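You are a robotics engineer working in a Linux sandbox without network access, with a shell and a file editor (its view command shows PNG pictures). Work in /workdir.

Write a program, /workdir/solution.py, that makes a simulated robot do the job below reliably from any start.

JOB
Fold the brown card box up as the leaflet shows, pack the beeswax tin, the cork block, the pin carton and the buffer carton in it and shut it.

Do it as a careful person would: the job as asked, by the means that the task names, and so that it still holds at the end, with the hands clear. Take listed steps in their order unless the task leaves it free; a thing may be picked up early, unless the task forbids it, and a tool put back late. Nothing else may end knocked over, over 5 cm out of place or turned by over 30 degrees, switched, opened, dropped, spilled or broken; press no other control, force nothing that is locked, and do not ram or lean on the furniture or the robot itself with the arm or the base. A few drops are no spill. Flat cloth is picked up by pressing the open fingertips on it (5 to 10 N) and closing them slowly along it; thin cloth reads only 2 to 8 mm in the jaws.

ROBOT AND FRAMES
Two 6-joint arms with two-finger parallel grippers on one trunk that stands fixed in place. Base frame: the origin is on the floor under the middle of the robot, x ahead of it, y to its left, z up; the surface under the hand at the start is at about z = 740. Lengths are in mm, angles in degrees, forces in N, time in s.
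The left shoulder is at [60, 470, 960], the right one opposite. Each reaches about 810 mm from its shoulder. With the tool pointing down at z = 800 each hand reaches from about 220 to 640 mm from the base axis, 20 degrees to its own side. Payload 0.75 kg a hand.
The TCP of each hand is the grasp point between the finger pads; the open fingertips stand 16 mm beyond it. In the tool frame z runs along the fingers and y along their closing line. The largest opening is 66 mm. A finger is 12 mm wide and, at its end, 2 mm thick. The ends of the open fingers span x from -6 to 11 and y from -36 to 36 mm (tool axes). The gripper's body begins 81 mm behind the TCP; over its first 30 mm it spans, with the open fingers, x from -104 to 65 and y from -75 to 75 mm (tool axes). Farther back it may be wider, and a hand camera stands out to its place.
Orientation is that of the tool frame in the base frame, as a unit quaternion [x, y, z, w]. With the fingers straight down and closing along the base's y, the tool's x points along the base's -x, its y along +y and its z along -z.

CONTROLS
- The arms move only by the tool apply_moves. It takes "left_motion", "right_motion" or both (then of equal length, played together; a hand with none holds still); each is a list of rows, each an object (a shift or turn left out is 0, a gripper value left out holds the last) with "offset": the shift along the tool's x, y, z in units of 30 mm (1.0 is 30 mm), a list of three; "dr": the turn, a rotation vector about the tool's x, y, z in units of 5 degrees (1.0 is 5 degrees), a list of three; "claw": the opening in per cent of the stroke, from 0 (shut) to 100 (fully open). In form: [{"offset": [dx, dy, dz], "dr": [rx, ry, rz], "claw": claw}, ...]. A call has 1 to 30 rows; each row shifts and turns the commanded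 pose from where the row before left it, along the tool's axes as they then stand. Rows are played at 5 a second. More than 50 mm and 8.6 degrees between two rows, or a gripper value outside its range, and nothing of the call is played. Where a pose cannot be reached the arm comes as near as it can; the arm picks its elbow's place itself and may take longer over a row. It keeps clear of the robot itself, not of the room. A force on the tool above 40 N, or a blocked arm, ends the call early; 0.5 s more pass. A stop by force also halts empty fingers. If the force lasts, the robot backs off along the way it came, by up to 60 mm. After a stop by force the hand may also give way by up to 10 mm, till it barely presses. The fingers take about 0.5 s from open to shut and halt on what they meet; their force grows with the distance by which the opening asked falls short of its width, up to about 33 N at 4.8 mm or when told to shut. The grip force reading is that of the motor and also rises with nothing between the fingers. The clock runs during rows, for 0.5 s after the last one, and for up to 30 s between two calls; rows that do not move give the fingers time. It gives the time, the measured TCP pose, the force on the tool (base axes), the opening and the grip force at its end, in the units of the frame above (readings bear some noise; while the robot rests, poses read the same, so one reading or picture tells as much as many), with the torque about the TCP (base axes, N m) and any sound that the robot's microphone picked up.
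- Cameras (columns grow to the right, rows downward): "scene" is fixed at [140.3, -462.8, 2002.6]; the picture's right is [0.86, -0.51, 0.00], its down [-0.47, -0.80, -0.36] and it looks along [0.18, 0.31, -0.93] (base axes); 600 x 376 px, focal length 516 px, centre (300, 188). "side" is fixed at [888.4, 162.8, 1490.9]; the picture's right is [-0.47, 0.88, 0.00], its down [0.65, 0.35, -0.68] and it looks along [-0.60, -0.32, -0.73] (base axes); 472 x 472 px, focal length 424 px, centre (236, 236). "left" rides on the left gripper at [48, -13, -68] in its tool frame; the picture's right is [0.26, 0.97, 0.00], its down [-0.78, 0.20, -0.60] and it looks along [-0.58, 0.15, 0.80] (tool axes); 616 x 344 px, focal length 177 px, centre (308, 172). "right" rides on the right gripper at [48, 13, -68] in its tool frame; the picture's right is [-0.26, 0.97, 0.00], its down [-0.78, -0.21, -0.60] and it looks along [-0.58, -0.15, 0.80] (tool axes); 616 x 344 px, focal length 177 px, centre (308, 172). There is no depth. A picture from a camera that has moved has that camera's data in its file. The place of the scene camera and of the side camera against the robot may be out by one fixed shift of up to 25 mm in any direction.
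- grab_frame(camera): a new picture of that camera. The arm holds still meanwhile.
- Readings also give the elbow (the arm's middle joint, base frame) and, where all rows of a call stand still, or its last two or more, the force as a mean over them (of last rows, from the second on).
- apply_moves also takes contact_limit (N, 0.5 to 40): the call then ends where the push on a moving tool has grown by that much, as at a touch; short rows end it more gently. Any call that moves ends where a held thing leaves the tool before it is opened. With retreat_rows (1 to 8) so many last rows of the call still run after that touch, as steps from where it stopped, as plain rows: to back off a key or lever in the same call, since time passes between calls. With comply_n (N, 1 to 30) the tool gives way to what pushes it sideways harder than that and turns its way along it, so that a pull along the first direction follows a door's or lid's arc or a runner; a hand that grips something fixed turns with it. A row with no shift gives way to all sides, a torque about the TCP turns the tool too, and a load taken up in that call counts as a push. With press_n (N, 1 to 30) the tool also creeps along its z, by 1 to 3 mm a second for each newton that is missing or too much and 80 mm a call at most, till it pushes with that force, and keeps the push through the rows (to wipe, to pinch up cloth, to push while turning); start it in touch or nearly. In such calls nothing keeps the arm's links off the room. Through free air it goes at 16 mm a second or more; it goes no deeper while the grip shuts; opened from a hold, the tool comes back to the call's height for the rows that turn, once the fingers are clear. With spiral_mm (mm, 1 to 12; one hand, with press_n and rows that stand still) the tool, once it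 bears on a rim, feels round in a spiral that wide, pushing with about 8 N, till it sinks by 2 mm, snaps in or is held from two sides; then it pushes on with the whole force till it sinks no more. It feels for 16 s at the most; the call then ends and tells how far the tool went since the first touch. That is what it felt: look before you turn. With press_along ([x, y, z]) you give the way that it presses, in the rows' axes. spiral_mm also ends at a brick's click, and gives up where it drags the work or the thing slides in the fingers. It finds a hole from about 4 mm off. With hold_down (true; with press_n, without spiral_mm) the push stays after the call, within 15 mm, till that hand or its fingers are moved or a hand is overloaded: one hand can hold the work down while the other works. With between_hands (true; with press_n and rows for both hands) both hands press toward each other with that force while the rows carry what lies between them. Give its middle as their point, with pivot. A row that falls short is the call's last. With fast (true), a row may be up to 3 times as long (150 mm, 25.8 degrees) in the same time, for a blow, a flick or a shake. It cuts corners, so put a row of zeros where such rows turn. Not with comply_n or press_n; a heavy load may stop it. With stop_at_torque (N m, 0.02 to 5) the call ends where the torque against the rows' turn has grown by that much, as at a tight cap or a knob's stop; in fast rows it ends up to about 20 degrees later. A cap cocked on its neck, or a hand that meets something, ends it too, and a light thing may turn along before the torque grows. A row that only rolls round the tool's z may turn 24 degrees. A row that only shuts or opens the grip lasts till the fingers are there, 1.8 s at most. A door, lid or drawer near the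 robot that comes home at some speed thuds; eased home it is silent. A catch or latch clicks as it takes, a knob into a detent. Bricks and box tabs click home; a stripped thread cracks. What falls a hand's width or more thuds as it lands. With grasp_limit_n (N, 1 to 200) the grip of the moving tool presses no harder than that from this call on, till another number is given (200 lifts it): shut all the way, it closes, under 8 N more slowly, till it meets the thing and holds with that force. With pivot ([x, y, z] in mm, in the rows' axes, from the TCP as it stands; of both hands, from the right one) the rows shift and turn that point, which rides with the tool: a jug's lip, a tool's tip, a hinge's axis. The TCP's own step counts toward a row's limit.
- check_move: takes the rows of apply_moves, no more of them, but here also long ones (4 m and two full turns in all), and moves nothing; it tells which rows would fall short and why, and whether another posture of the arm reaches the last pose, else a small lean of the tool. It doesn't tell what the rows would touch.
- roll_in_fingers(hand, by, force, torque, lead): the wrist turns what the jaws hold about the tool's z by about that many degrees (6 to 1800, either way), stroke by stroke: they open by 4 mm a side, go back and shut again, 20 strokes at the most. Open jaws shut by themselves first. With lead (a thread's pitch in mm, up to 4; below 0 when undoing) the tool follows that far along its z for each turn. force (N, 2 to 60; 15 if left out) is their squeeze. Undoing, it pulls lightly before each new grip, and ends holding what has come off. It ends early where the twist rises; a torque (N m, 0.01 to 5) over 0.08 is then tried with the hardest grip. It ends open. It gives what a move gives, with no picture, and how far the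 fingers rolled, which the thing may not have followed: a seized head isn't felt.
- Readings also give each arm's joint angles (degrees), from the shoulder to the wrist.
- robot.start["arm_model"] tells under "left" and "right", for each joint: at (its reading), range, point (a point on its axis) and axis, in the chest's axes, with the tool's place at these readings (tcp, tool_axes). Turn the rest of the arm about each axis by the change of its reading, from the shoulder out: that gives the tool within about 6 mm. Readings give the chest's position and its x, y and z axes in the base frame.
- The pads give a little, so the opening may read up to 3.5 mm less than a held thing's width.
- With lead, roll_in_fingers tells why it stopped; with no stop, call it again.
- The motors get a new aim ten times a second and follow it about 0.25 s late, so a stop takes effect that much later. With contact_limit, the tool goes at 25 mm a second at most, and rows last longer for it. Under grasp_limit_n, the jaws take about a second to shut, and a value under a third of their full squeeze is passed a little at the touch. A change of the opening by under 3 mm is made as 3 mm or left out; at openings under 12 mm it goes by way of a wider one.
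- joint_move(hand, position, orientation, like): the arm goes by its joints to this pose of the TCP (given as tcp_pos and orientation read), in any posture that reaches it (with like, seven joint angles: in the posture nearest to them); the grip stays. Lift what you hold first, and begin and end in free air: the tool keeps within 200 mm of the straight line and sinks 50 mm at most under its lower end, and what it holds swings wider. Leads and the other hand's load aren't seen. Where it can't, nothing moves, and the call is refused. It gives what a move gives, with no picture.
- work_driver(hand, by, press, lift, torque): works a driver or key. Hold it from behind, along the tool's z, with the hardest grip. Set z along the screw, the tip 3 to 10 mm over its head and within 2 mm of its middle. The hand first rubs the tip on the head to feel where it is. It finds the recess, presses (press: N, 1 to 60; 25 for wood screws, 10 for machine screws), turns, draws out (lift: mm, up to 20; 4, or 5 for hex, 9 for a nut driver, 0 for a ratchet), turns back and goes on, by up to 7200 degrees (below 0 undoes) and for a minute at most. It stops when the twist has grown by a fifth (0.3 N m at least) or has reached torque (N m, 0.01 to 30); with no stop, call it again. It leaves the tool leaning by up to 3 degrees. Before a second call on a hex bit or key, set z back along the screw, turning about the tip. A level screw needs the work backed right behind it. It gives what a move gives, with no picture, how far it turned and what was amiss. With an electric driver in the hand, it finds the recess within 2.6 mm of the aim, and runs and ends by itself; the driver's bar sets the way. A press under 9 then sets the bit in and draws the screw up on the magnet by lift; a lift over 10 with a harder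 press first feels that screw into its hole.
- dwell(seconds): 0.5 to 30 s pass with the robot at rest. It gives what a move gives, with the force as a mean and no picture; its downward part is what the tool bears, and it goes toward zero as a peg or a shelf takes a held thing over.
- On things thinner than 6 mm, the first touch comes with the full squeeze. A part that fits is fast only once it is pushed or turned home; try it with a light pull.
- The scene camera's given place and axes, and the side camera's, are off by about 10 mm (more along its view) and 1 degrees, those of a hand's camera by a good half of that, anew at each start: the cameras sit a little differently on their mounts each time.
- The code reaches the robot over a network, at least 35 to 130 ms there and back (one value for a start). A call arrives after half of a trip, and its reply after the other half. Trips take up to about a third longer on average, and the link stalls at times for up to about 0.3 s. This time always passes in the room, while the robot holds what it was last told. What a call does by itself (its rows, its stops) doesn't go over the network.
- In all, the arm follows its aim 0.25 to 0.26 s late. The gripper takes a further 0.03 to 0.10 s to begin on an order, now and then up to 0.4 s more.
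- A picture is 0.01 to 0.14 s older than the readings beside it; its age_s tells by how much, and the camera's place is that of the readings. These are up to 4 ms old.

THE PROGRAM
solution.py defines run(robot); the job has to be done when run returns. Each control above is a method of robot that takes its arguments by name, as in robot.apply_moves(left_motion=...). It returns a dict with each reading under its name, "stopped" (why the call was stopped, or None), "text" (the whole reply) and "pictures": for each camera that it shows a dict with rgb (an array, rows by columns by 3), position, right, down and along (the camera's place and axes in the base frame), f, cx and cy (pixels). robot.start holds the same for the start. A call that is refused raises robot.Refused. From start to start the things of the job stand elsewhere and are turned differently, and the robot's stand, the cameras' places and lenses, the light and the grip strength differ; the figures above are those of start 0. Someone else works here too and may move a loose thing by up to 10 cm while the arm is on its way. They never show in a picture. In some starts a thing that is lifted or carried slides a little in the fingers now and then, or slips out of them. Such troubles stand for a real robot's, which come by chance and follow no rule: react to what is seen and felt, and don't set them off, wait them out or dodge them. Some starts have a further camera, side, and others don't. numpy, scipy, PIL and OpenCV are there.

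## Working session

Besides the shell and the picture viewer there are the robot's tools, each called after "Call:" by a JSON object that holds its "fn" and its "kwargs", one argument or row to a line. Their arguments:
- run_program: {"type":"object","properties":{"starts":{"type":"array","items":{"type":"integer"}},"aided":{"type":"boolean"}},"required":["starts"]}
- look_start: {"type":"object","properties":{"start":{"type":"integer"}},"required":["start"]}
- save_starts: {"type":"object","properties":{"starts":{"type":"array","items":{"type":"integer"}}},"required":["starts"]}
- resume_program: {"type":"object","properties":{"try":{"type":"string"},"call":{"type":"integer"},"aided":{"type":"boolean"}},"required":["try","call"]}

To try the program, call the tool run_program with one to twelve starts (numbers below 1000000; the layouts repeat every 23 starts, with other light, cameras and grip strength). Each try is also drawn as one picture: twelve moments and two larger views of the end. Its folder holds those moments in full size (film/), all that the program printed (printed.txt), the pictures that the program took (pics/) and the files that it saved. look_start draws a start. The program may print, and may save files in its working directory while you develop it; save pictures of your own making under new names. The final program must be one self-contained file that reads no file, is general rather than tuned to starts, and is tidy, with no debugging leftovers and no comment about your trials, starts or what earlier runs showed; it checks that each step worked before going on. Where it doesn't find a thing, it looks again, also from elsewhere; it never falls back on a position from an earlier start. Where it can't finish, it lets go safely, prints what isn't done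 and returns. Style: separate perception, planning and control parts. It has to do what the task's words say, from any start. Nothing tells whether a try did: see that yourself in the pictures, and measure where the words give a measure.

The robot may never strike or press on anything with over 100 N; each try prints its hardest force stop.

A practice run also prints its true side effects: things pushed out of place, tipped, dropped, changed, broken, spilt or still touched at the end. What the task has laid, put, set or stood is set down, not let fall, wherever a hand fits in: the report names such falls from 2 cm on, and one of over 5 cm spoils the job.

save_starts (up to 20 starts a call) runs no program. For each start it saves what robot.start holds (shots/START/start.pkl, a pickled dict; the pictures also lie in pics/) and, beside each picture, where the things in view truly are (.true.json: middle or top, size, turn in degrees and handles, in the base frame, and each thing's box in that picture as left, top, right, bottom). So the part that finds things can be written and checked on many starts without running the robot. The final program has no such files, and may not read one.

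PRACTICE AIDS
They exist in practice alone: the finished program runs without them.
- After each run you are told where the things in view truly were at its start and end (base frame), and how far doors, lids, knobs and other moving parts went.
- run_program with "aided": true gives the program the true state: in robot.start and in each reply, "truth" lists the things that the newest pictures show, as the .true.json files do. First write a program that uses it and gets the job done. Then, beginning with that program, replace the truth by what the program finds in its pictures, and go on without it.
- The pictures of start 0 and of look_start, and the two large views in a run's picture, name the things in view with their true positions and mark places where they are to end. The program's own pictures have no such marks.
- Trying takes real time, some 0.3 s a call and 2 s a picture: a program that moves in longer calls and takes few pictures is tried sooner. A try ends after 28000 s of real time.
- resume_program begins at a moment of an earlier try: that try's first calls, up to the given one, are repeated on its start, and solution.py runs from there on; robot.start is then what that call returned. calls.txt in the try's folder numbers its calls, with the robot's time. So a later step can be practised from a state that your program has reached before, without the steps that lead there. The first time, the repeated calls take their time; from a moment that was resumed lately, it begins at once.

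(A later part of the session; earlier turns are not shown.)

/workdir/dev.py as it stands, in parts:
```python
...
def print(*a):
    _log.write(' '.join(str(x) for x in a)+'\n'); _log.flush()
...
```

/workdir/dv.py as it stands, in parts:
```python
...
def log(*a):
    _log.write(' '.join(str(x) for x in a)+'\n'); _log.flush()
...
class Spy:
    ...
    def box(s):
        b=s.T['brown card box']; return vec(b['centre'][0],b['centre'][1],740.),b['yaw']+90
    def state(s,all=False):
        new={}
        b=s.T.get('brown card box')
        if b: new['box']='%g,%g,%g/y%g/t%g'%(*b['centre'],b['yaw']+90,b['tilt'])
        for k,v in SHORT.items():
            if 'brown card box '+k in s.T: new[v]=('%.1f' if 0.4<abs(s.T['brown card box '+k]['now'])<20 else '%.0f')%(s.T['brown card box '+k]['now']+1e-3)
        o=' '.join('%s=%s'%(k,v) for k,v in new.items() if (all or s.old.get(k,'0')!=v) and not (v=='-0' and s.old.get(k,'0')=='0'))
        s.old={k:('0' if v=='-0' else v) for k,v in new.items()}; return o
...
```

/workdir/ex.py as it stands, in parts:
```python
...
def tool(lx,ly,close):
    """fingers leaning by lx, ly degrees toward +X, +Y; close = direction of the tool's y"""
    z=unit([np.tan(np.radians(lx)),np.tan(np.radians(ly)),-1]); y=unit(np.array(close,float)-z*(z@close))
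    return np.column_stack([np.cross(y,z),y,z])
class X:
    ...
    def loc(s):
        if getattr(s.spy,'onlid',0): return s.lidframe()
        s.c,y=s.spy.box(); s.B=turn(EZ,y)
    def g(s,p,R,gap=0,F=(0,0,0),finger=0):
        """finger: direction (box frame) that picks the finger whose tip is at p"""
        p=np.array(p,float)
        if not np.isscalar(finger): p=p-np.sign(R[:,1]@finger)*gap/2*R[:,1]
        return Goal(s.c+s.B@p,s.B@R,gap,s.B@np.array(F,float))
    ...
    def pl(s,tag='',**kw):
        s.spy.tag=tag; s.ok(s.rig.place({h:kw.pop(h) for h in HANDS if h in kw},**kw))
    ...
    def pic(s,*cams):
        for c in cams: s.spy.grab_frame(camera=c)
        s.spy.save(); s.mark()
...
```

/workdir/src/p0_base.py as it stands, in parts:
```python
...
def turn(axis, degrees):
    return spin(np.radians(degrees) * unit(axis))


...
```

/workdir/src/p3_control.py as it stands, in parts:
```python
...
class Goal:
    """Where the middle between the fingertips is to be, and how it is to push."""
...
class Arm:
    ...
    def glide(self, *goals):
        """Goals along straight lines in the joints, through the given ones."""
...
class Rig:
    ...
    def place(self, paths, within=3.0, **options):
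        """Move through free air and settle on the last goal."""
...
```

View /workdir/v/a.png

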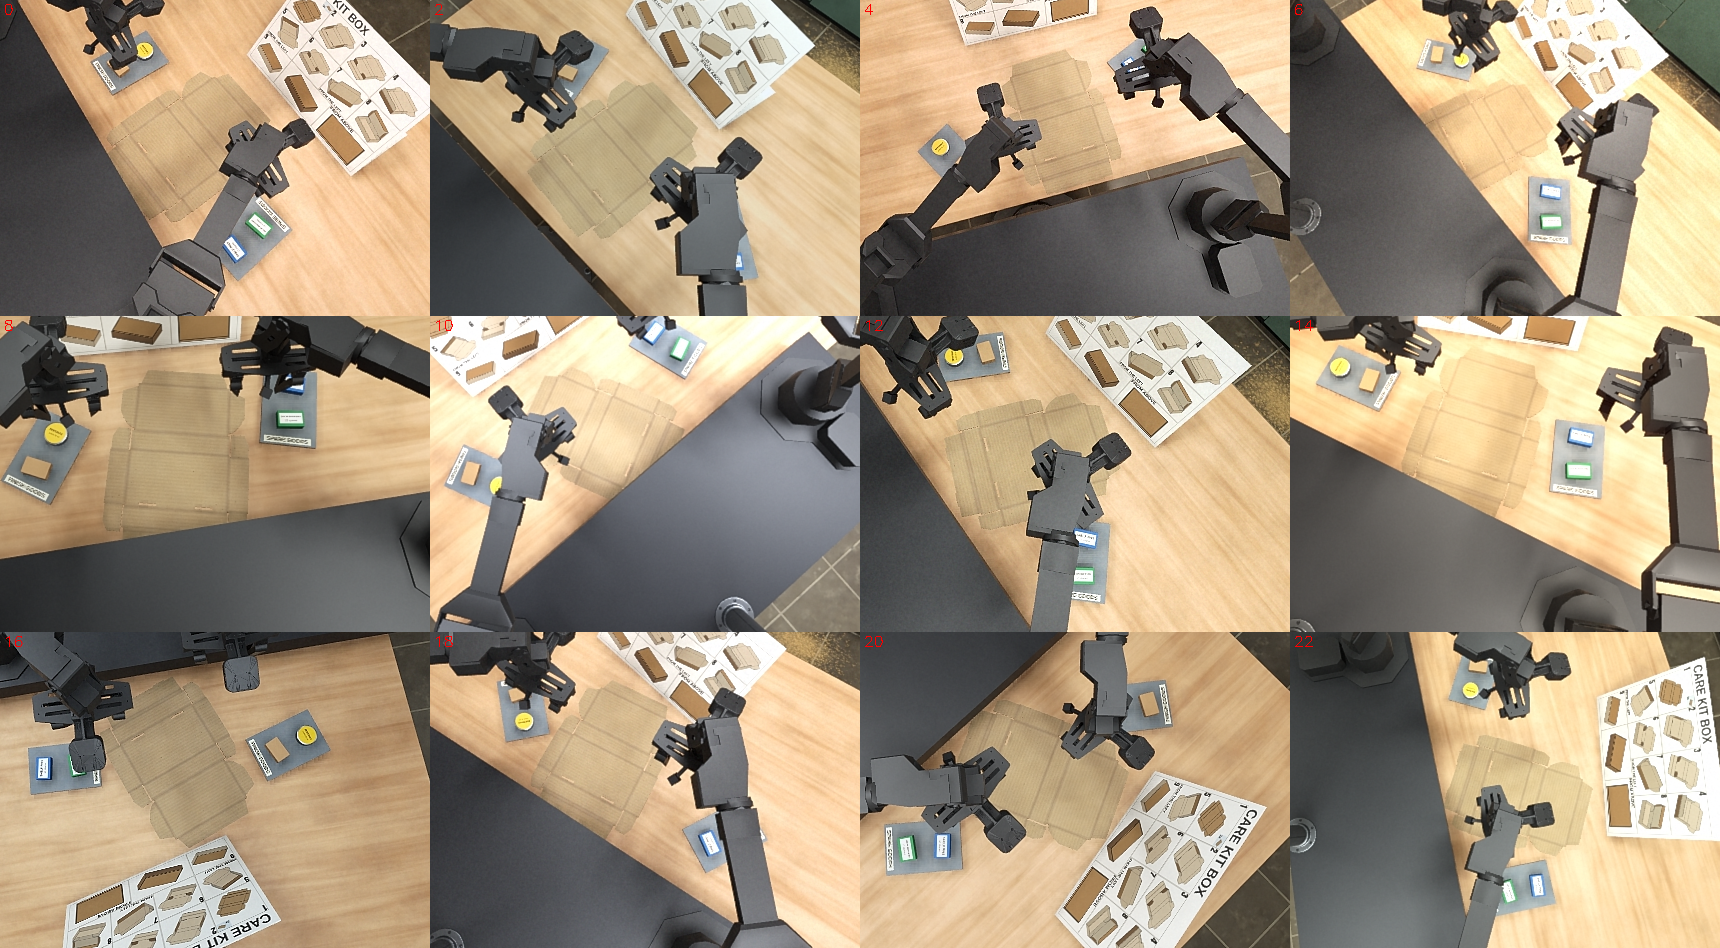

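```bash
cd /workdir; python - <<'E'
import glob,pickle,cv2,numpy as np
ims=[]
for r,n in (('018',22),('018',43),('018',77),('028',87),('034',101),('034',113),('036',172),('037',224),('043',247),('057',282),('067',296),('029',94)):
    p=[p for p in pickle.load(open(glob.glob('runs/%s*/pics.pkl'%r)[0],'rb')) if p['n']==n][0]
    im=p['pic']['rgb'][...,::-1].copy(); cv2.putText(im,'%s %d'%(r,n),(3,14),0,0.5,(0,0,255),1); ims.append(im)
cv2.imwrite('v/a.png',np.vstack([np.hstack(ims[i:i+3]) for i in range(0,12,3)]))
print(p['pic'].keys())
E
```

```text
dict_keys(['position', 'right', 'down', 'along', 'f', 'cx', 'cy', 'age_s', 'rgb'])
```

View /workdir/v/a.png

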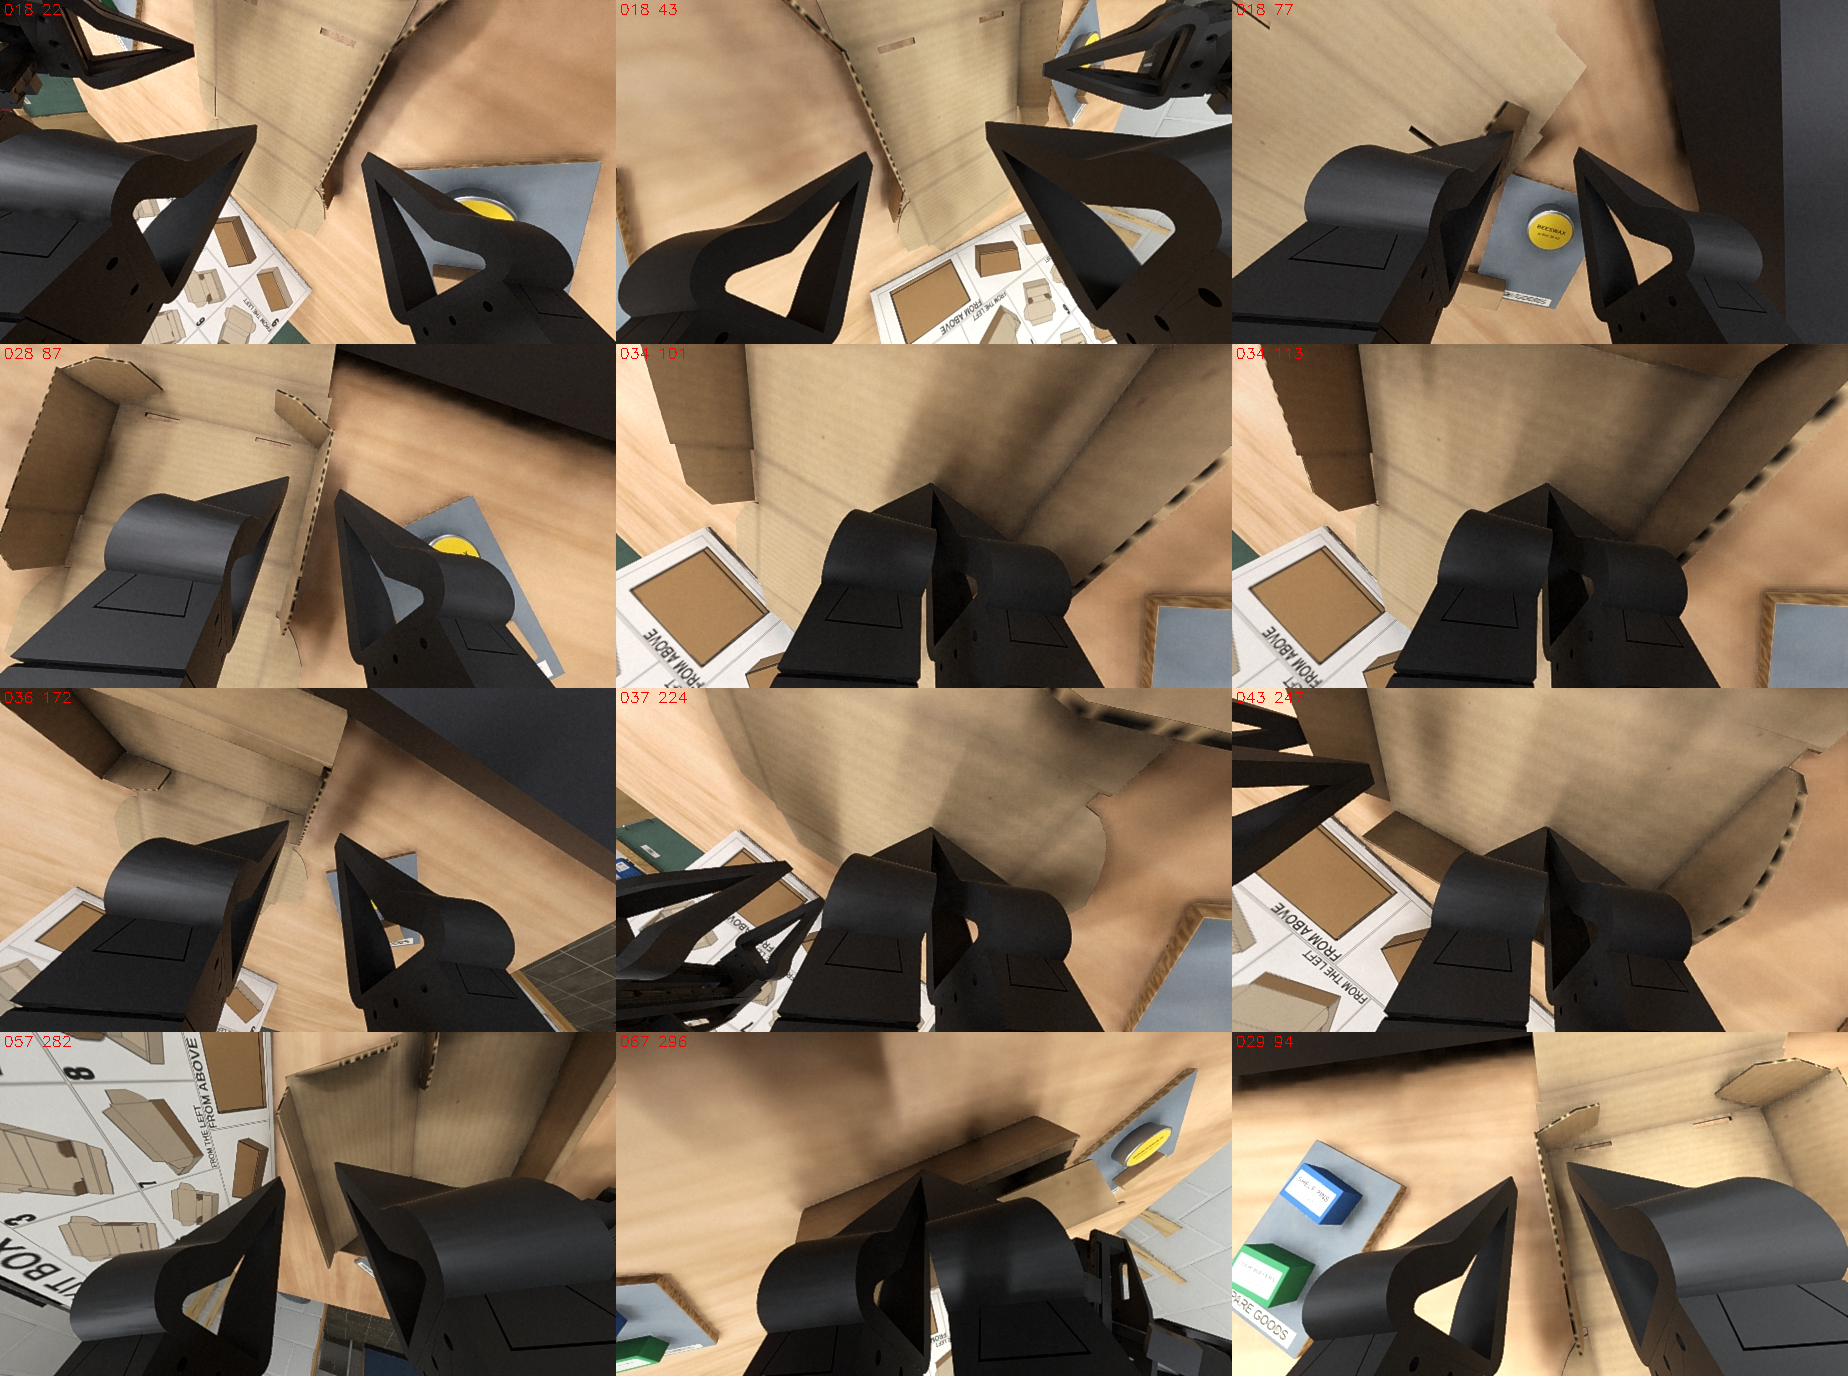

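```bash
cd /workdir; cat > solution.py <<'E'
import sys; sys.path.insert(0,'/workdir')
from ex import *
def run(robot):
    x=X(robot); x.spy.quiet=True; rig=x.rig; x.mark=lambda:None
    x.spy.save_=x.spy.save; x.spy.save=lambda:None
    park={h:Goal(vec(260,SIGN[h]*680,1000),turn(EZ,SIGN[h]*35)@tool(0,0,EY),66) for h in HANDS}
    rig.place({h:rig[h].glide(park[h]) for h in HANDS},within=9)
    x.pic('scene','left','right'); x.loc(); log(x.spy.state(True))
    x.B=turn(EZ,np.clip(x.spy.box()[1],-10,10))
    def poses(sg): return [((60,sg*130,250),tool(0,0,EY),66),((20,sg*110,230),tool(0,-10*sg,sg*EX),66),((0,sg*125,70),tool(0,-10*sg,EY),66),((0,sg*100,70),tool(0,-30*sg,EY),66),
        ((-60,sg*110,90),tool(0,0,EY),50),((-15,sg*110,80),tool(-43,0,EY),36),((15,sg*110,80),tool(40,0,EY),36),((174,sg*125,70),tool(0,-10*sg,EY),66),((90,sg*115,90),tool(15,0,EY),36),((-20,sg*100,90),tool(15,-10*sg,sg*EX),66),((60,sg*130,250),tool(0,0,EY),66)]
    for i in range(11):
        try:
            x.pl('p',within=9,**{h:rig[h].glide(x.g(*poses(SIGN[h])[i])) for h in HANDS}); x.pic('left','right')
            log(i,[(np.round(rig[h].tip-rig[h].goal.tip),np.degrees(rig[h].q[4]).round()) for h in HANDS])
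        except Failed as e: log(i,e)
    x.spy.save_()
E
```

```text
(no output)
```

Call:
{"fn": "run_program", "kwargs": {
  "starts": [0,2,6,10,16,21],
  "aided": true
}}

```text
start 0: the program ran to its end; ended at 58 s after 39 calls; force stops 0; side effects: none; picture: runs/068_start0/film.png
truly, at the start (base frame, mm): brown card box middle [328.0, -99.0, 741.0], turned -83.0 degrees; beeswax tin middle [407.0, 185.0, 758.0], turned -88.0 degrees; brown card box inside top [329.0, -99.0, 743.0], turned -83.0 degrees; cork block middle [324.0, 183.0, 758.0], turned -80.0 degrees; pin carton middle [322.0, -381.0, 758.0], turned 95.0 degrees; buffer carton middle [404.0, -366.0, 758.0], turned 106.0 degrees; brown card box right back ear middle [424.0, -216.0, 741.0], turned to 0.0 degrees (shut 90.0, open 0.0); brown card box right side middle [342.0, -226.0, 741.0], turned to 0.0 degrees (shut 90.0, open 0.0); spare goods board middle [369.0, -373.0, 744.0], turned 100.0 degrees; brown card box right lid wing middle [504.0, -197.0, 741.0], turned to 0.0 degrees (shut 90.0, open 0.0); brown card box right front ear middle [257.0, -236.0, 741.0], turned to -0.0 degrees (shut 90.0, open 0.0); brown card box back wall middle [410.0, -89.0, 741.0], turned to -0.0 degrees (shut 90.0, open 0.0); brown card box left side middle [313.0, 29.0, 741.0], turned to 0.0 degrees (shut 90.0, open 0.0); brown card box left front ear middle [228.0, 19.0, 741.0], turned to -0.0 degrees (shut 90.0, open 0.0); brown card box lid middle [488.0, -80.0, 741.0], turned to -0.0 degrees (shut 90.0, open 0.0); brown card box front wall middle [245.0, -108.0, 741.0], turned to -0.0 degrees (shut 90.0, open 0.0)
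truly, at the end (base frame, mm): brown card box middle [328.0, -99.0, 741.0], turned -83.0 degrees; beeswax tin middle [407.0, 185.0, 758.0], turned -88.0 degrees; brown card box inside top [329.0, -99.0, 743.0], turned -83.0 degrees; cork block middle [324.0, 183.0, 758.0], turned -80.0 degrees; pin carton middle [322.0, -381.0, 758.0], turned 95.0 degrees; buffer carton middle [404.0, -366.0, 758.0], turned 106.0 degrees; brown card box left back ear middle [395.0, 38.0, 741.0], turned to 0.0 degrees (shut 90.0, open 0.0); brown card box right back ear middle [424.0, -216.0, 741.0], turned to 0.0 degrees (shut 90.0, open 0.0); brown card box left side middle [313.0, 29.0, 741.0], turned to 0.0 degrees (shut 90.0, open 0.0); brown card box right side middle [342.0, -226.0, 741.0], turned to 0.0 degrees (shut 90.0, open 0.0); brown card box left lid wing middle [477.0, 37.0, 741.0], turned to 0.0 degrees (shut 90.0, open 0.0); brown card box right lid wing middle [504.0, -197.0, 741.0], turned to 0.0 degrees (shut 90.0, open 0.0); brown card box back wall middle [410.0, -89.0, 741.0], turned to -0.0 degrees (shut 90.0, open 0.0); finish goods board middle [359.0, 184.0, 744.0], turned -88.0 degrees; brown card box left front ear middle [228.0, 19.0, 741.0], turned to -0.0 degrees (shut 90.0, open 0.0); brown card box right front ear middle [257.0, -236.0, 741.0], turned to -0.0 degrees (shut 90.0, open 0.0)
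truly, parts that move: brown card box right back ear turns from 90 (shut) to 0 (open) degrees: 0 at the start, 0 to 0 on the way, 0 at the end; brown card box right side turns from 90 (shut) to 0 (open) degrees: 0 at the start, 0 to 0 on the way, 0 at the end; brown card box right lid wing turns from 90 (shut) to 0 (open) degrees: 0 at the start, 0 to 0 on the way, 0 at the end; brown card box right front ear turns from 90 (shut) to 0 (open) degrees: -0 at the start, -0 to -0 on the way, -0 at the end; brown card box back wall turns from 90 (shut) to 0 (open) degrees: -0 at the start, -0 to -0 on the way, -0 at the end; brown card box left side turns from 90 (shut) to 0 (open) degrees: 0 at the start, 0 to 0 on the way, 0 at the end; brown card box left front ear turns from 90 (shut) to 0 (open) degrees: -0 at the start, -0 to -0 on the way, -0 at the end; brown card box lid turns from 90 (shut) to 0 (open) degrees: -0 at the start, -0 to -0 on the way, -0 at the end

start 2: the program ran to its end; ended at 52 s after 34 calls; force stops 0; side effects: none; picture: runs/068_start2/film.png
truly, at the start (base frame, mm): brown card box middle [389.0, 21.0, 741.0], turned -96.0 degrees; beeswax tin middle [581.0, 278.0, 758.0], turned -77.0 degrees; brown card box inside top [391.0, 20.0, 743.0], turned -96.0 degrees; cork block middle [500.0, 260.0, 758.0], turned -69.0 degrees; pin carton middle [426.0, -344.0, 758.0], turned 138.0 degrees; buffer carton middle [477.0, -278.0, 758.0], turned 149.0 degrees; brown card box left front ear middle [317.0, 157.0, 741.0], turned to -0.0 degrees (shut 90.0, open 0.0); brown card box left side middle [402.0, 148.0, 741.0], turned to 0.0 degrees (shut 90.0, open 0.0); brown card box front wall middle [307.0, 29.0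, 741.0], turned to -0.0 degrees (shut 90.0, open 0.0); brown card box wall top middle [282.0, 32.0, 741.0], turned to -0.0 degrees (shut 90.0, open 0.0); brown card box right side middle [376.0, -107.0, 741.0], turned to 0.0 degrees (shut 90.0, open 0.0); brown card box inner wall middle [258.0, 34.0, 741.0], turned to -0.0 degrees (shut 90.0, open 0.0); brown card box right back ear middle [459.0, -115.0, 741.0], turned to 0.0 degrees (shut 90.0, open 0.0); brown card box right front ear middle [291.0, -98.0, 741.0], turned to -0.0 degrees (shut 90.0, open 0.0); spare goods board middle [455.0, -306.0, 744.0], turned 143.0 degrees; brown card box left back ear middle [485.0, 139.0, 741.0], turned to 0.0 degrees (shut 90.0, open 0.0)
truly, at the end (base frame, mm): brown card box middle [389.0, 21.0, 741.0], turned -96.0 degrees; beeswax tin middle [581.0, 278.0, 758.0], turned -77.0 degrees; brown card box inside top [391.0, 20.0, 743.0], turned -96.0 degrees; cork block middle [500.0, 260.0, 758.0], turned -69.0 degrees; pin carton middle [426.0, -344.0, 758.0], turned 138.0 degrees; buffer carton middle [477.0, -278.0, 758.0], turned 149.0 degrees; brown card box right back ear middle [459.0, -115.0, 741.0], turned to 0.0 degrees (shut 90.0, open 0.0); brown card box left back ear middle [485.0, 139.0, 741.0], turned to 0.0 degrees (shut 90.0, open 0.0); brown card box right side middle [376.0, -107.0, 741.0], turned to 0.0 degrees (shut 90.0, open 0.0); brown card box left side middle [402.0, 148.0, 741.0], turned to 0.0 degrees (shut 90.0, open 0.0); brown card box right lid wing middle [540.0, -113.0, 741.0], turned to 0.0 degrees (shut 90.0, open 0.0); brown card box left lid wing middle [564.0, 121.0, 741.0], turned to 0.0 degrees (shut 90.0, open 0.0); brown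 card box back wall middle [472.0, 12.0, 741.0], turned to -0.0 degrees (shut 90.0, open 0.0); finish goods board middle [534.0, 268.0, 744.0], turned -77.0 degrees; brown card box right front ear middle [291.0, -98.0, 741.0], turned to -0.0 degrees (shut 90.0, open 0.0); brown card box left front ear middle [317.0, 157.0, 741.0], turned to -0.0 degrees (shut 90.0, open 0.0)
truly, parts that move: brown card box left front ear turns from 90 (shut) to 0 (open) degrees: -0 at the start, -0 to -0 on the way, -0 at the end; brown card box left side turns from 90 (shut) to 0 (open) degrees: 0 at the start, 0 to 0 on the way, 0 at the end; brown card box front wall turns from 90 (shut) to 0 (open) degrees: -0 at the start, -0 to -0 on the way, -0 at the end; brown card box wall top turns from 90 (shut) to 0 (open) degrees: -0 at the start, -0 to -0 on the way, -0 at the end; brown card box right side turns from 90 (shut) to 0 (open) degrees: 0 at the start, 0 to 0 on the way, 0 at the end; brown card box inner wall turns from 90 (shut) to 0 (open) degrees: -0 at the start, -0 to -0 on the way, -0 at the end; brown card box right back ear turns from 90 (shut) to 0 (open) degrees: 0 at the start, 0 to 0 on the way, 0 at the end; brown card box right front ear turns from 90 (shut) to 0 (open) degrees: -0 at the start, -0 to -0 on the way, -0 at the end

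start 6: the program ran to its end; ended at 70 s after 53 calls; force stops 0; side effects: none; picture: runs/068_start6/film.png
truly, at the start (base frame, mm): brown card box middle [269.0, -83.0, 741.0], turned -101.0 degrees; beeswax tin middle [417.0, 142.0, 758.0], turned -144.0 degrees; brown card box inside top [271.0, -83.0, 743.0], turned -101.0 degrees; cork block middle [368.0, 209.0, 758.0], turned -136.0 degrees; pin carton middle [347.0, -349.0, 758.0], turned -49.0 degrees; buffer carton middle [290.0, -409.0, 758.0], turned -38.0 degrees; brown card box left back ear middle [374.0, 27.0, 741.0], turned to 0.0 degrees (shut 90.0, open 0.0); brown card box left side middle [293.0, 43.0, 741.0], turned to 0.0 degrees (shut 90.0, open 0.0); brown card box left lid wing middle [452.0, 2.0, 741.0], turned to 0.0 degrees (shut 90.0, open 0.0); brown card box back wall middle [351.0, -99.0, 741.0], turned to -0.0 degrees (shut 90.0, open 0.0); brown card box left front ear middle [209.0, 58.0, 741.0], turned to -0.0 degrees (shut 90.0, open 0.0); finish goods board middle [389.0, 181.0, 744.0], turned -144.0 degrees; brown card box lid middle [428.0, -113.0, 741.0], turned to -0.0 degrees (shut 90.0, open 0.0); brown card box front wall middle [187.0, -68.0, 741.0], turned to -0.0 degrees (shut 90.0, open 0.0); brown card box wall top middle [163.0, -63.0, 741.0], turned to -0.0 degrees (shut 90.0, open 0.0); brown card box lid flap middle [500.0, -127.0, 741.0], turned to 0.0 degrees (shut 90.0, open 0.0)
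truly, at the end (base frame, mm): brown card box middle [269.0, -83.0, 741.0], turned -101.0 degrees; beeswax tin middle [417.0, 142.0, 758.0], turned -144.0 degrees; brown card box inside top [271.0, -83.0, 743.0], turned -101.0 degrees; cork block middle [368.0, 209.0, 758.0], turned -136.0 degrees; pin carton middle [347.0, -349.0, 758.0], turned -49.0 degrees; buffer carton middle [290.0, -409.0, 758.0], turned -38.0 degrees; brown card box left back ear middle [374.0, 27.0, 741.0], turned to 0.0 degrees (shut 90.0, open 0.0); brown card box right back ear middle [327.0, -224.0, 741.0], turned to 0.0 degrees (shut 90.0, open 0.0); brown card box left side middle [293.0, 43.0, 741.0], turned to 0.0 degrees (shut 90.0, open 0.0); brown card box right side middle [245.0, -209.0, 741.0], turned to 0.0 degrees (shut 90.0, open 0.0); brown card box left lid wing middle [452.0, 2.0, 741.0], turned to 0.0 degrees (shut 90.0, open 0.0); brown card box right lid wing middle [408.0, -229.0, 741.0], turned to 0.0 degrees (shut 90.0, open 0.0); brown card box back wall middle [351.0, -99.0, 741.0], turned to -0.0 degrees (shut 90.0, open 0.0); brown card box left front ear middle [209.0, 58.0, 741.0], turned to -0.0 degrees (shut 90.0, open 0.0); spare goods board middle [314.0, -383.0, 744.0], turned -44.0 degrees; finish goods board middle [389.0, 181.0, 744.0], turned -144.0 degrees
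truly, parts that move: brown card box left back ear turns from 90 (shut) to 0 (open) degrees: 0 at the start, 0 to 0 on the way, 0 at the end; brown card box left side turns from 90 (shut) to 0 (open) degrees: 0 at the start, 0 to 0 on the way, 0 at the end; brown card box left lid wing turns from 90 (shut) to 0 (open) degrees: 0 at the start, 0 to 0 on the way, 0 at the end; brown card box back wall turns from 90 (shut) to 0 (open) degrees: -0 at the start, -0 to -0 on the way, -0 at the end; brown card box left front ear turns from 90 (shut) to 0 (open) degrees: -0 at the start, -0 to -0 on the way, -0 at the end; brown card box lid turns from 90 (shut) to 0 (open) degrees: -0 at the start, -0 to -0 on the way, -0 at the end; brown card box front wall turns from 90 (shut) to 0 (open) degrees: -0 at the start, -0 to -0 on the way, -0 at the end; brown card box wall top turns from 90 (shut) to 0 (open) degrees: -0 at the start, -0 to -0 on the way, -0 at the end

start 10: the program ran to its end; ended at 55 s after 39 calls; force stops 0; side effects: none; picture: runs/068_start10/film.png
truly, at the start (base frame, mm): brown card box middle [280.0, -70.0, 741.0], turned -64.0 degrees; beeswax tin middle [388.0, 239.0, 758.0], turned 116.0 degrees; brown card box inside top [281.0, -70.0, 743.0], turned -64.0 degrees; cork block middle [462.0, 276.0, 758.0], turned 124.0 degrees; pin carton middle [439.0, -334.0, 758.0], turned -77.0 degrees; buffer carton middle [360.0, -359.0, 758.0], turned -66.0 degrees; brown card box left lid wing middle [376.0, 107.0, 741.0], turned to 0.0 degrees (shut 90.0, open 0.0); brown card box left back ear middle [298.0, 81.0, 741.0], turned to 0.0 degrees (shut 90.0, open 0.0); brown card box lid middle [425.0, 0.0, 741.0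], turned to -0.0 degrees (shut 90.0, open 0.0); brown card box back wall middle [355.0, -34.0, 741.0], turned to -0.0 degrees (shut 90.0, open 0.0); brown card box left side middle [224.0, 45.0, 741.0], turned to 0.0 degrees (shut 90.0, open 0.0); brown card box lid flap middle [491.0, 32.0, 741.0], turned to 0.0 degrees (shut 90.0, open 0.0); spare goods board middle [393.0, -348.0, 744.0], turned -72.0 degrees; brown card box right side middle [336.0, -186.0, 741.0], turned to 0.0 degrees (shut 90.0, open 0.0); brown card box right back ear middle [410.0, -149.0, 741.0], turned to 0.0 degrees (shut 90.0, open 0.0); finish goods board middle [431.0, 260.0, 744.0], turned 116.0 degrees
truly, at the end (base frame, mm): brown card box middle [280.0, -70.0, 741.0], turned -64.0 degrees; beeswax tin middle [388.0, 239.0, 758.0], turned 116.0 degrees; brown card box inside top [281.0, -70.0, 743.0], turned -64.0 degrees; cork block middle [462.0, 276.0, 758.0], turned 124.0 degrees; pin carton middle [439.0, -334.0, 758.0], turned -77.0 degrees; buffer carton middle [360.0, -359.0, 758.0], turned -66.0 degrees; brown card box right side middle [336.0, -186.0, 741.0], turned to 0.0 degrees (shut 90.0, open 0.0); brown card box left back ear middle [298.0, 81.0, 741.0], turned to 0.0 degrees (shut 90.0, open 0.0); brown card box right back ear middle [410.0, -149.0, 741.0], turned to 0.0 degrees (shut 90.0, open 0.0); brown card box left lid wing middle [376.0, 107.0, 741.0], turned to 0.0 degrees (shut 90.0, open 0.0); brown card box right front ear middle [259.0, -223.0, 741.0], turned to -0.0 degrees (shut 90.0, open 0.0); brown card box left side middle [224.0, 45.0, 741.0], turned to 0.0 degrees (shut 90.0, open 0.0); brown card box back wall middle [355.0, -34.0, 741.0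], turned to -0.0 degrees (shut 90.0, open 0.0); brown card box lid middle [425.0, 0.0, 741.0], turned to -0.0 degrees (shut 90.0, open 0.0); brown card box right lid wing middle [479.0, -105.0, 741.0], turned to 0.0 degrees (shut 90.0, open 0.0); spare goods board middle [393.0, -348.0, 744.0], turned -72.0 degrees
truly, parts that move: brown card box left lid wing turns from 90 (shut) to 0 (open) degrees: 0 at the start, 0 to 0 on the way, 0 at the end; brown card box left back ear turns from 90 (shut) to 0 (open) degrees: 0 at the start, 0 to 0 on the way, 0 at the end; brown card box lid turns from 90 (shut) to 0 (open) degrees: -0 at the start, -0 to -0 on the way, -0 at the end; brown card box back wall turns from 90 (shut) to 0 (open) degrees: -0 at the start, -0 to -0 on the way, -0 at the end; brown card box left side turns from 90 (shut) to 0 (open) degrees: 0 at the start, 0 to 0 on the way, 0 at the end; brown card box lid flap turns from 90 (shut) to 0 (open) degrees: 0 at the start, 0 to 0 on the way, 0 at the end; brown card box right side turns from 90 (shut) to 0 (open) degrees: 0 at the start, 0 to 0 on the way, 0 at the end; brown card box right back ear turns from 90 (shut) to 0 (open) degrees: 0 at the start, 0 to 0 on the way, 0 at the end

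start 16: the program ran to its end; ended at 57 s after 39 calls; force stops 0; side effects: none; picture: runs/068_start16/film.png
truly, at the start (base frame, mm): brown card box middle [361.0, -98.0, 741.0], turned -70.0 degrees; beeswax tin middle [403.0, 248.0, 758.0], turned 16.0 degrees; brown card box inside top [363.0, -97.0, 743.0], turned -70.0 degrees; cork block middle [426.0, 169.0, 758.0], turned 24.0 degrees; pin carton middle [374.0, -415.0, 758.0], turned 172.0 degrees; buffer carton middle [378.0, -332.0, 758.0], turned -177.0 degrees; brown card box right front ear middle [326.0, -247.0, 741.0], turned to -0.0 degrees (shut 90.0, open 0.0); brown card box right side middle [406.0, -218.0, 741.0], turned to 0.0 degrees (shut 90.0, open 0.0); brown card box left side middle [317.0, 23.0, 741.0], turned to 0.0 degrees (shut 90.0, open 0.0); brown card box left front ear middle [237.0, -7.0, 741.0], turned to -0.0 degrees (shut 90.0, open 0.0); brown card box front wall middle [283.0, -127.0, 741.0], turned to -0.0 degrees (shut 90.0, open 0.0); brown card box right back ear middle [483.0, -189.0, 741.0], turned to 0.0 degrees (shut 90.0, open 0.0); brown card box wall top middle [260.0, -135.0, 741.0], turned to -0.0 degrees (shut 90.0, open 0.0); spare goods board middle [376.0, -367.0, 744.0], turned 177.0 degrees; brown card box left back ear middle [394.0, 51.0, 741.0], turned to 0.0 degrees (shut 90.0, open 0.0); brown card box inner wall middle [237.0, -144.0, 741.0], turned to -0.0 degrees (shut 90.0, open 0.0)
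truly, at the end (base frame, mm): brown card box middle [361.0, -98.0, 741.0], turned -70.0 degrees; beeswax tin middle [403.0, 248.0, 758.0], turned 16.0 degrees; brown card box inside top [363.0, -97.0, 743.0], turned -70.0 degrees; cork block middle [426.0, 169.0, 758.0], turned 24.0 degrees; pin carton middle [374.0, -415.0, 758.0], turned 172.0 degrees; buffer carton middle [378.0, -332.0, 758.0], turned -177.0 degrees; brown card box left back ear middle [394.0, 51.0, 741.0], turned to 0.0 degrees (shut 90.0, open 0.0); brown card box right side middle [406.0, -218.0, 741.0], turned to 0.0 degrees (shut 90.0, open 0.0); brown card box right back ear middle [483.0, -189.0, 741.0], turned to 0.0 degrees (shut 90.0, open 0.0); brown card box left lid wing middle [474.0, 70.0, 741.0], turned to 0.0 degrees (shut 90.0, open 0.0); brown card box left side middle [317.0, 23.0, 741.0], turned to 0.0 degrees (shut 90.0, open 0.0); brown card box back wall middle [439.0, -69.0, 741.0], turned to -0.0 degrees (shut 90.0, open 0.0); brown card box right front ear middle [326.0, -247.0, 741.0], turned to -0.0 degrees (shut 90.0, open 0.0); brown card box right lid wing middle [556.0, -151.0, 741.0], turned to 0.0 degrees (shut 90.0, open 0.0); brown card box lid middle [512.0, -42.0, 741.0], turned to -0.0 degrees (shut 90.0, open 0.0); finish goods board middle [416.0, 202.0, 744.0], turned 16.0 degrees
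truly, parts that move: brown card box right front ear turns from 90 (shut) to 0 (open) degrees: -0 at the start, -0 to -0 on the way, -0 at the end; brown card box right side turns from 90 (shut) to 0 (open) degrees: 0 at the start, 0 to 0 on the way, 0 at the end; brown card box left side turns from 90 (shut) to 0 (open) degrees: 0 at the start, 0 to 0 on the way, 0 at the end; brown card box left front ear turns from 90 (shut) to 0 (open) degrees: -0 at the start, -0 to -0 on the way, -0 at the end; brown card box front wall turns from 90 (shut) to 0 (open) degrees: -0 at the start, -0 to -0 on the way, -0 at the end; brown card box right back ear turns from 90 (shut) to 0 (open) degrees: 0 at the start, 0 to 0 on the way, 0 at the end; brown card box wall top turns from 90 (shut) to 0 (open) degrees: -0 at the start, -0 to -0 on the way, -0 at the end; brown card box left back ear turns from 90 (shut) to 0 (open) degrees: 0 at the start, 0 to 0 on the way, 0 at the end

start 21: the program ran to its end; ended at 55 s after 39 calls; force stops 0; side effects: none; picture: runs/068_start21/film.png
truly, at the start (base frame, mm): brown card box middle [281.0, -66.0, 741.0], turned -70.0 degrees; beeswax tin middle [384.0, 229.0, 758.0], turned -87.0 degrees; brown card box inside top [283.0, -65.0, 743.0], turned -70.0 degrees; cork block middle [301.0, 225.0, 758.0], turned -79.0 degrees; pin carton middle [313.0, -396.0, 758.0], turned -172.0 degrees; buffer carton middle [295.0, -315.0, 758.0], turned -161.0 degrees; brown card box left back ear middle [316.0, 83.0, 741.0], turned to 0.0 degrees (shut 90.0, open 0.0); brown card box left lid wing middle [396.0, 101.0, 741.0], turned to 0.0 degrees (shut 90.0, open 0.0); spare goods board middle [303.0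, -349.0, 744.0], turned -167.0 degrees; brown card box left side middle [238.0, 55.0, 741.0], turned to 0.0 degrees (shut 90.0, open 0.0); brown card box back wall middle [360.0, -37.0, 741.0], turned to -0.0 degrees (shut 90.0, open 0.0); brown card box lid middle [433.0, -11.0, 741.0], turned to -0.0 degrees (shut 90.0, open 0.0); brown card box right side middle [325.0, -186.0, 741.0], turned to 0.0 degrees (shut 90.0, open 0.0); brown card box right back ear middle [402.0, -158.0, 741.0], turned to 0.0 degrees (shut 90.0, open 0.0); finish goods board middle [336.0, 227.0, 744.0], turned -87.0 degrees; brown card box right front ear middle [244.0, -215.0, 741.0], turned to -0.0 degrees (shut 90.0, open 0.0)
truly, at the end (base frame, mm): brown card box middle [281.0, -66.0, 741.0], turned -70.0 degrees; beeswax tin middle [384.0, 229.0, 758.0], turned -87.0 degrees; brown card box inside top [283.0, -65.0, 743.0], turned -70.0 degrees; cork block middle [301.0, 225.0, 758.0], turned -79.0 degrees; pin carton middle [313.0, -396.0, 758.0], turned -172.0 degrees; buffer carton middle [295.0, -315.0, 758.0], turned -161.0 degrees; brown card box right side middle [325.0, -186.0, 741.0], turned to 0.0 degrees (shut 90.0, open 0.0); brown card box right back ear middle [402.0, -158.0, 741.0], turned to 0.0 degrees (shut 90.0, open 0.0); brown card box left back ear middle [316.0, 83.0, 741.0], turned to 0.0 degrees (shut 90.0, open 0.0); brown card box left side middle [238.0, 55.0, 741.0], turned to 0.0 degrees (shut 90.0, open 0.0); brown card box left lid wing middle [396.0, 101.0, 741.0], turned to 0.0 degrees (shut 90.0, open 0.0); brown card box right front ear middle [244.0, -215.0, 741.0], turned to -0.0 degrees (shut 90.0, open 0.0); brown card box right lid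 wing middle [475.0, -121.0, 741.0], turned to 0.0 degrees (shut 90.0, open 0.0); brown card box back wall middle [360.0, -37.0, 741.0], turned to -0.0 degrees (shut 90.0, open 0.0); brown card box lid middle [433.0, -11.0, 741.0], turned to -0.0 degrees (shut 90.0, open 0.0); finish goods board middle [336.0, 227.0, 744.0], turned -87.0 degrees
truly, parts that move: brown card box left back ear turns from 90 (shut) to 0 (open) degrees: 0 at the start, 0 to 0 on the way, 0 at the end; brown card box left lid wing turns from 90 (shut) to 0 (open) degrees: 0 at the start, 0 to 0 on the way, 0 at the end; brown card box left side turns from 90 (shut) to 0 (open) degrees: 0 at the start, 0 to 0 on the way, 0 at the end; brown card box back wall turns from 90 (shut) to 0 (open) degrees: -0 at the start, -0 to -0 on the way, -0 at the end; brown card box lid turns from 90 (shut) to 0 (open) degrees: -0 at the start, -0 to -0 on the way, -0 at the end; brown card box right side turns from 90 (shut) to 0 (open) degrees: 0 at the start, 0 to 0 on the way, 0 at the end; brown card box right back ear turns from 90 (shut) to 0 (open) degrees: 0 at the start, 0 to 0 on the way, 0 at the end; brown card box right front ear turns from 90 (shut) to 0 (open) degrees: -0 at the start, -0 to -0 on the way, -0 at the end
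```

```bash
cd /workdir; ls runs | tail -6; cat runs/068*/log.txt; ls -l --time-style=full-iso runs/06[89]*/log.txt runs/07*/log.txt
```

```text
068_start0
068_start10
068_start16
068_start2
068_start21
068_start6
box=328,-99,741/y7/t0 LS=0 RS=0 LFE=0 RFE=0 RBE=0 FW=0 BW=0 LID=0 RW=0
0 [(array([ 0.,  1., -5.]), np.float64(101.0)), (array([ 1.,  1., -2.]), np.float64(84.0))]
1 [(array([-0.,  0., -1.]), np.float64(79.0)), (array([ 1., -1.,  1.]), np.float64(72.0))]
2 [(array([-1.,  1., -0.]), np.float64(50.0)), (array([-2.,  1., -1.]), np.float64(42.0))]
3 [(array([-0., -0., -0.]), np.float64(27.0)), (array([ 1., -1., -0.]), np.float64(38.0))]
4 [(array([-1.,  1., -1.]), np.float64(67.0)), (array([1., 0., 0.]), np.float64(49.0))]
5 [(array([2., 2., 1.]), np.float64(103.0)), (array([ 0., -1., -1.]), np.float64(96.0))]
6 [(array([-3., -1., -1.]), np.float64(60.0)), (array([-2.,  1., -1.]), np.float64(30.0))]
7 [(array([ 2.,  3., -2.]), np.float64(71.0)), (array([-0., -1., -0.]), np.float64(63.0))]
8 [(array([-2., -4.,  1.]), np.float64(65.0)), (array([ 0.,  2., -1.]), np.float64(41.0))]
9 [(array([1., 1., 1.]), np.float64(49.0)), (array([ 1., -1.,  1.]), np.float64(27.0))]
10 [(array([-1.,  0., -3.]), np.float64(100.0)), (array([-2.,  1., -2.]), np.float64(84.0))]
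box=280,-70,741/y26/t0 LS=0 RS=0 LBE=0 RBE=0 BW=0 LID=0 FLAP=0 LW=0
0 [(array([ 0.,  2., -5.]), np.float64(89.0)), (array([ 1.,  1., -2.]), np.float64(83.0))]
1 [(array([ 1., -0.,  0.]), np.float64(72.0)), (array([ 0., -2., -0.]), np.float64(71.0))]
2 [(array([-0.,  1., -0.]), np.float64(44.0)), (array([-0., -0., -1.]), np.float64(40.0))]
3 [(array([-0., -0.,  1.]), np.float64(18.0)), (array([ 0.,  0., -0.]), np.float64(35.0))]
4 [(array([-0., -0., -1.]), np.float64(61.0)), (array([-0.,  1.,  1.]), np.float64(48.0))]
5 [(array([ 2.,  1., -2.]), np.float64(87.0)), (array([ 1., -0., -1.]), np.float64(93.0))]
6 [(array([-2., -0., -1.]), np.float64(62.0)), (array([-2.,  1., -1.]), np.float64(33.0))]
7 [(array([ 2.,  2., -2.]), np.float64(56.0)), (array([ 1., -4., -2.]), np.float64(60.0))]
8 [(array([-4., -1., -0.]), np.float64(59.0)), (array([-1.,  1., -1.]), np.float64(42.0))]
9 [(array([1., 1., 1.]), np.float64(46.0)), (array([-0.,  0.,  1.]), np.float64(27.0))]
10 [(array([1., 1., 4.]), np.float64(90.0)), (array([ 0., -1., -1.]), np.float64(83.0))]
box=361,-98,741/y20/t0 LS=0 RS=0 LFE=0 RFE=0 LBE=0 RBE=0 FW=0 WT=0 IW=0
0 [(array([-4., -2., -4.]), np.float64(106.0)), (array([-0., -1., -5.]), np.float64(87.0))]
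1 [(array([-0.,  0., -1.]), np.float64(81.0)), (array([1., 0., 0.]), np.float64(75.0))]
2 [(array([ 1., -0., -1.]), np.float64(53.0)), (array([ 2.,  0., -1.]), np.float64(46.0))]
3 [(array([-0., -0., -0.]), np.float64(28.0)), (array([ 1., -1.,  0.]), np.float64(44.0))]
4 [(array([ 1.,  0., -0.]), np.float64(70.0)), (array([-3., -1., -0.]), np.float64(51.0))]
5 [(array([ 2.,  2., -1.]), np.float64(107.0)), (array([ 0., -0., -1.]), np.float64(104.0))]
6 [(array([-2., -3., -2.]), np.float64(62.0)), (array([-0., -1., -0.]), np.float64(25.0))]
7 [(array([2., 2., 0.]), np.float64(74.0)), (array([ 1., -3., -1.]), np.float64(71.0))]
8 [(array([-4., -3.,  1.]), np.float64(68.0)), (array([ 0.,  2., -1.]), np.float64(45.0))]
9 [(array([2., 0., 1.]), np.float64(51.0)), (array([-0.,  1.,  1.]), np.float64(29.0))]
10 [(array([ 0.,  1., -1.]), np.float64(105.0)), (array([-2.,  0., -1.]), np.float64(87.0))]
box=389,21,741/y-6/t0 LS=0 RS=0 LFE=0 RFE=0 LBE=0 RBE=0 FW=0 WT=0 IW=0
0 [(array([-0., -3., -2.]), np.float64(98.0)), (array([ 1., -3., -7.]), np.float64(96.0))]
1 [(array([-0.,  3., -3.]), np.float64(79.0)), (array([ 3., -1.,  0.]), np.float64(78.0))]
2 [(array([-3.,  1.,  0.]), np.float64(51.0)), (array([1., 1., 2.]), np.float64(49.0))]
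3 [(array([ 2.,  0., -0.]), np.float64(42.0)), (array([ 1., -2., -2.]), np.float64(31.0))]
4 [(array([-1., -1.,  1.]), np.float64(58.0)), (array([ 1.,  0., -0.]), np.float64(61.0))]
5 [(array([ 2.,  2., -3.]), np.float64(115.0)), (array([ 2., -2., -0.]), np.float64(106.0))]
6 [(array([-1., -1., -2.]), np.float64(33.0)), (array([-5.,  1., -0.]), np.float64(48.0))]
7 the left hand cannot reach [575. 127. 810.]
8 [(array([-1.,  2.,  0.]), np.float64(54.0)), (array([-3., -2.,  0.]), np.float64(59.0))]
9 [(array([ 1., -1.,  1.]), np.float64(36.0)), (array([0., 1., 1.]), np.float64(41.0))]
10 [(array([0., 1., 0.]), np.float64(97.0)), (array([ 1.,  0., -1.]), np.float64(96.0))]
box=281,-66,741/y20/t0 LS=0 RS=0 RFE=0 LBE=0 RBE=0 BW=0 LID=0 LW=0
0 [(array([-2.,  1., -5.]), np.float64(89.0)), (array([ 2., -0., -3.]), np.float64(83.0))]
1 [(array([ 2., -1.,  0.]), np.float64(72.0)), (array([ 1., -2.,  0.]), np.float64(71.0))]
2 [(array([-0., -1., -1.]), np.float64(43.0)), (array([-0.,  0., -1.]), np.float64(40.0))]
3 [(array([ 0., -0., -0.]), np.float64(18.0)), (array([-1., -2., -1.]), np.float64(35.0))]
4 [(array([ 0., -0., -0.]), np.float64(61.0)), (array([0., 1., 1.]), np.float64(48.0))]
5 [(array([ 1.,  0., -2.]), np.float64(87.0)), (array([ 0.,  1., -0.]), np.float64(94.0))]
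6 [(array([-1., -1.,  1.]), np.float64(62.0)), (array([-2., -0., -1.]), np.float64(33.0))]
7 [(array([ 2.,  3., -2.]), np.float64(56.0)), (array([-0., -5., -3.]), np.float64(60.0))]
8 [(array([-2., -0., -0.]), np.float64(58.0)), (array([1., 2., 0.]), np.float64(42.0))]
9 [(array([-1.,  1., -1.]), np.float64(46.0)), (array([-1., -0.,  1.]), np.float64(27.0))]
10 [(array([-0.,  1.,  2.]), np.float64(89.0)), (array([ 1., -1., -3.]), np.float64(83.0))]
box=269,-83,741/y-11/t0 LS=0 LFE=0 LBE=0 FW=0 WT=0 BW=0 LID=0 FLAP=0 LW=0
0 [(array([-1., -4., -4.]), np.float64(98.0)), (array([ 1.,  1., -3.]), np.float64(79.0))]
1 [(array([ 2.,  4., -2.]), np.float64(79.0)), (array([-1., -1., -0.]), np.float64(66.0))]
2 [(array([ 0.,  2., -0.]), np.float64(50.0)), (array([-1.,  1., -0.]), np.float64(32.0))]
3 [(array([ 0.,  1., -1.]), np.float64(34.0)), (array([-0., -0.,  0.]), np.float64(17.0))]
4 [(array([-1., -1.,  1.]), np.float64(61.0)), (array([23., -0., 10.]), np.float64(41.0))]
5 [(array([ 0., -0., -2.]), np.float64(110.0)), (array([-9., -3., -3.]), np.float64(83.0))]
6 [(array([-2.,  1., -1.]), np.float64(45.0)), (array([-12.,   8.,   7.]), np.float64(47.0))]
7 [(array([ 2.,  2., -1.]), np.float64(79.0)), (array([  1.,   6., -17.]), np.float64(42.0))]
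8 [(array([-2.,  0., -1.]), np.float64(59.0)), (array([ 2.,  4., 18.]), np.float64(41.0))]
9 [(array([-1.,  2.,  1.]), np.float64(41.0)), (array([-5.,  2.,  5.]), np.float64(33.0))]
10 [(array([-0.,  0.,  1.]), np.float64(98.0)), (array([-10.,  -8.,   6.]), np.float64(80.0))]
-rw-r--r-- 1 agent agent 1067 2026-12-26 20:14:43.220729947 +0000 runs/068_start0/log.txt
-rw-r--r-- 1 agent agent 1064 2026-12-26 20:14:41.948729894 +0000 runs/068_start10/log.txt
-rw-r--r-- 1 agent agent 1069 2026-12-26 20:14:59.208730622 +0000 runs/068_start16/log.txt
-rw-r--r-- 1 agent agent 1021 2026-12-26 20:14:38.184729735 +0000 runs/068_start2/log.txt
-rw-r--r-- 1 agent agent 1063 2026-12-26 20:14:42.528729918 +0000 runs/068_start21/log.txt
-rw-r--r-- 1 agent agent 1086 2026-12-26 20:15:03.716730812 +0000 runs/068_start6/log.txtls: cannot access 'runs/07*/log.txt': No such file or directory
```

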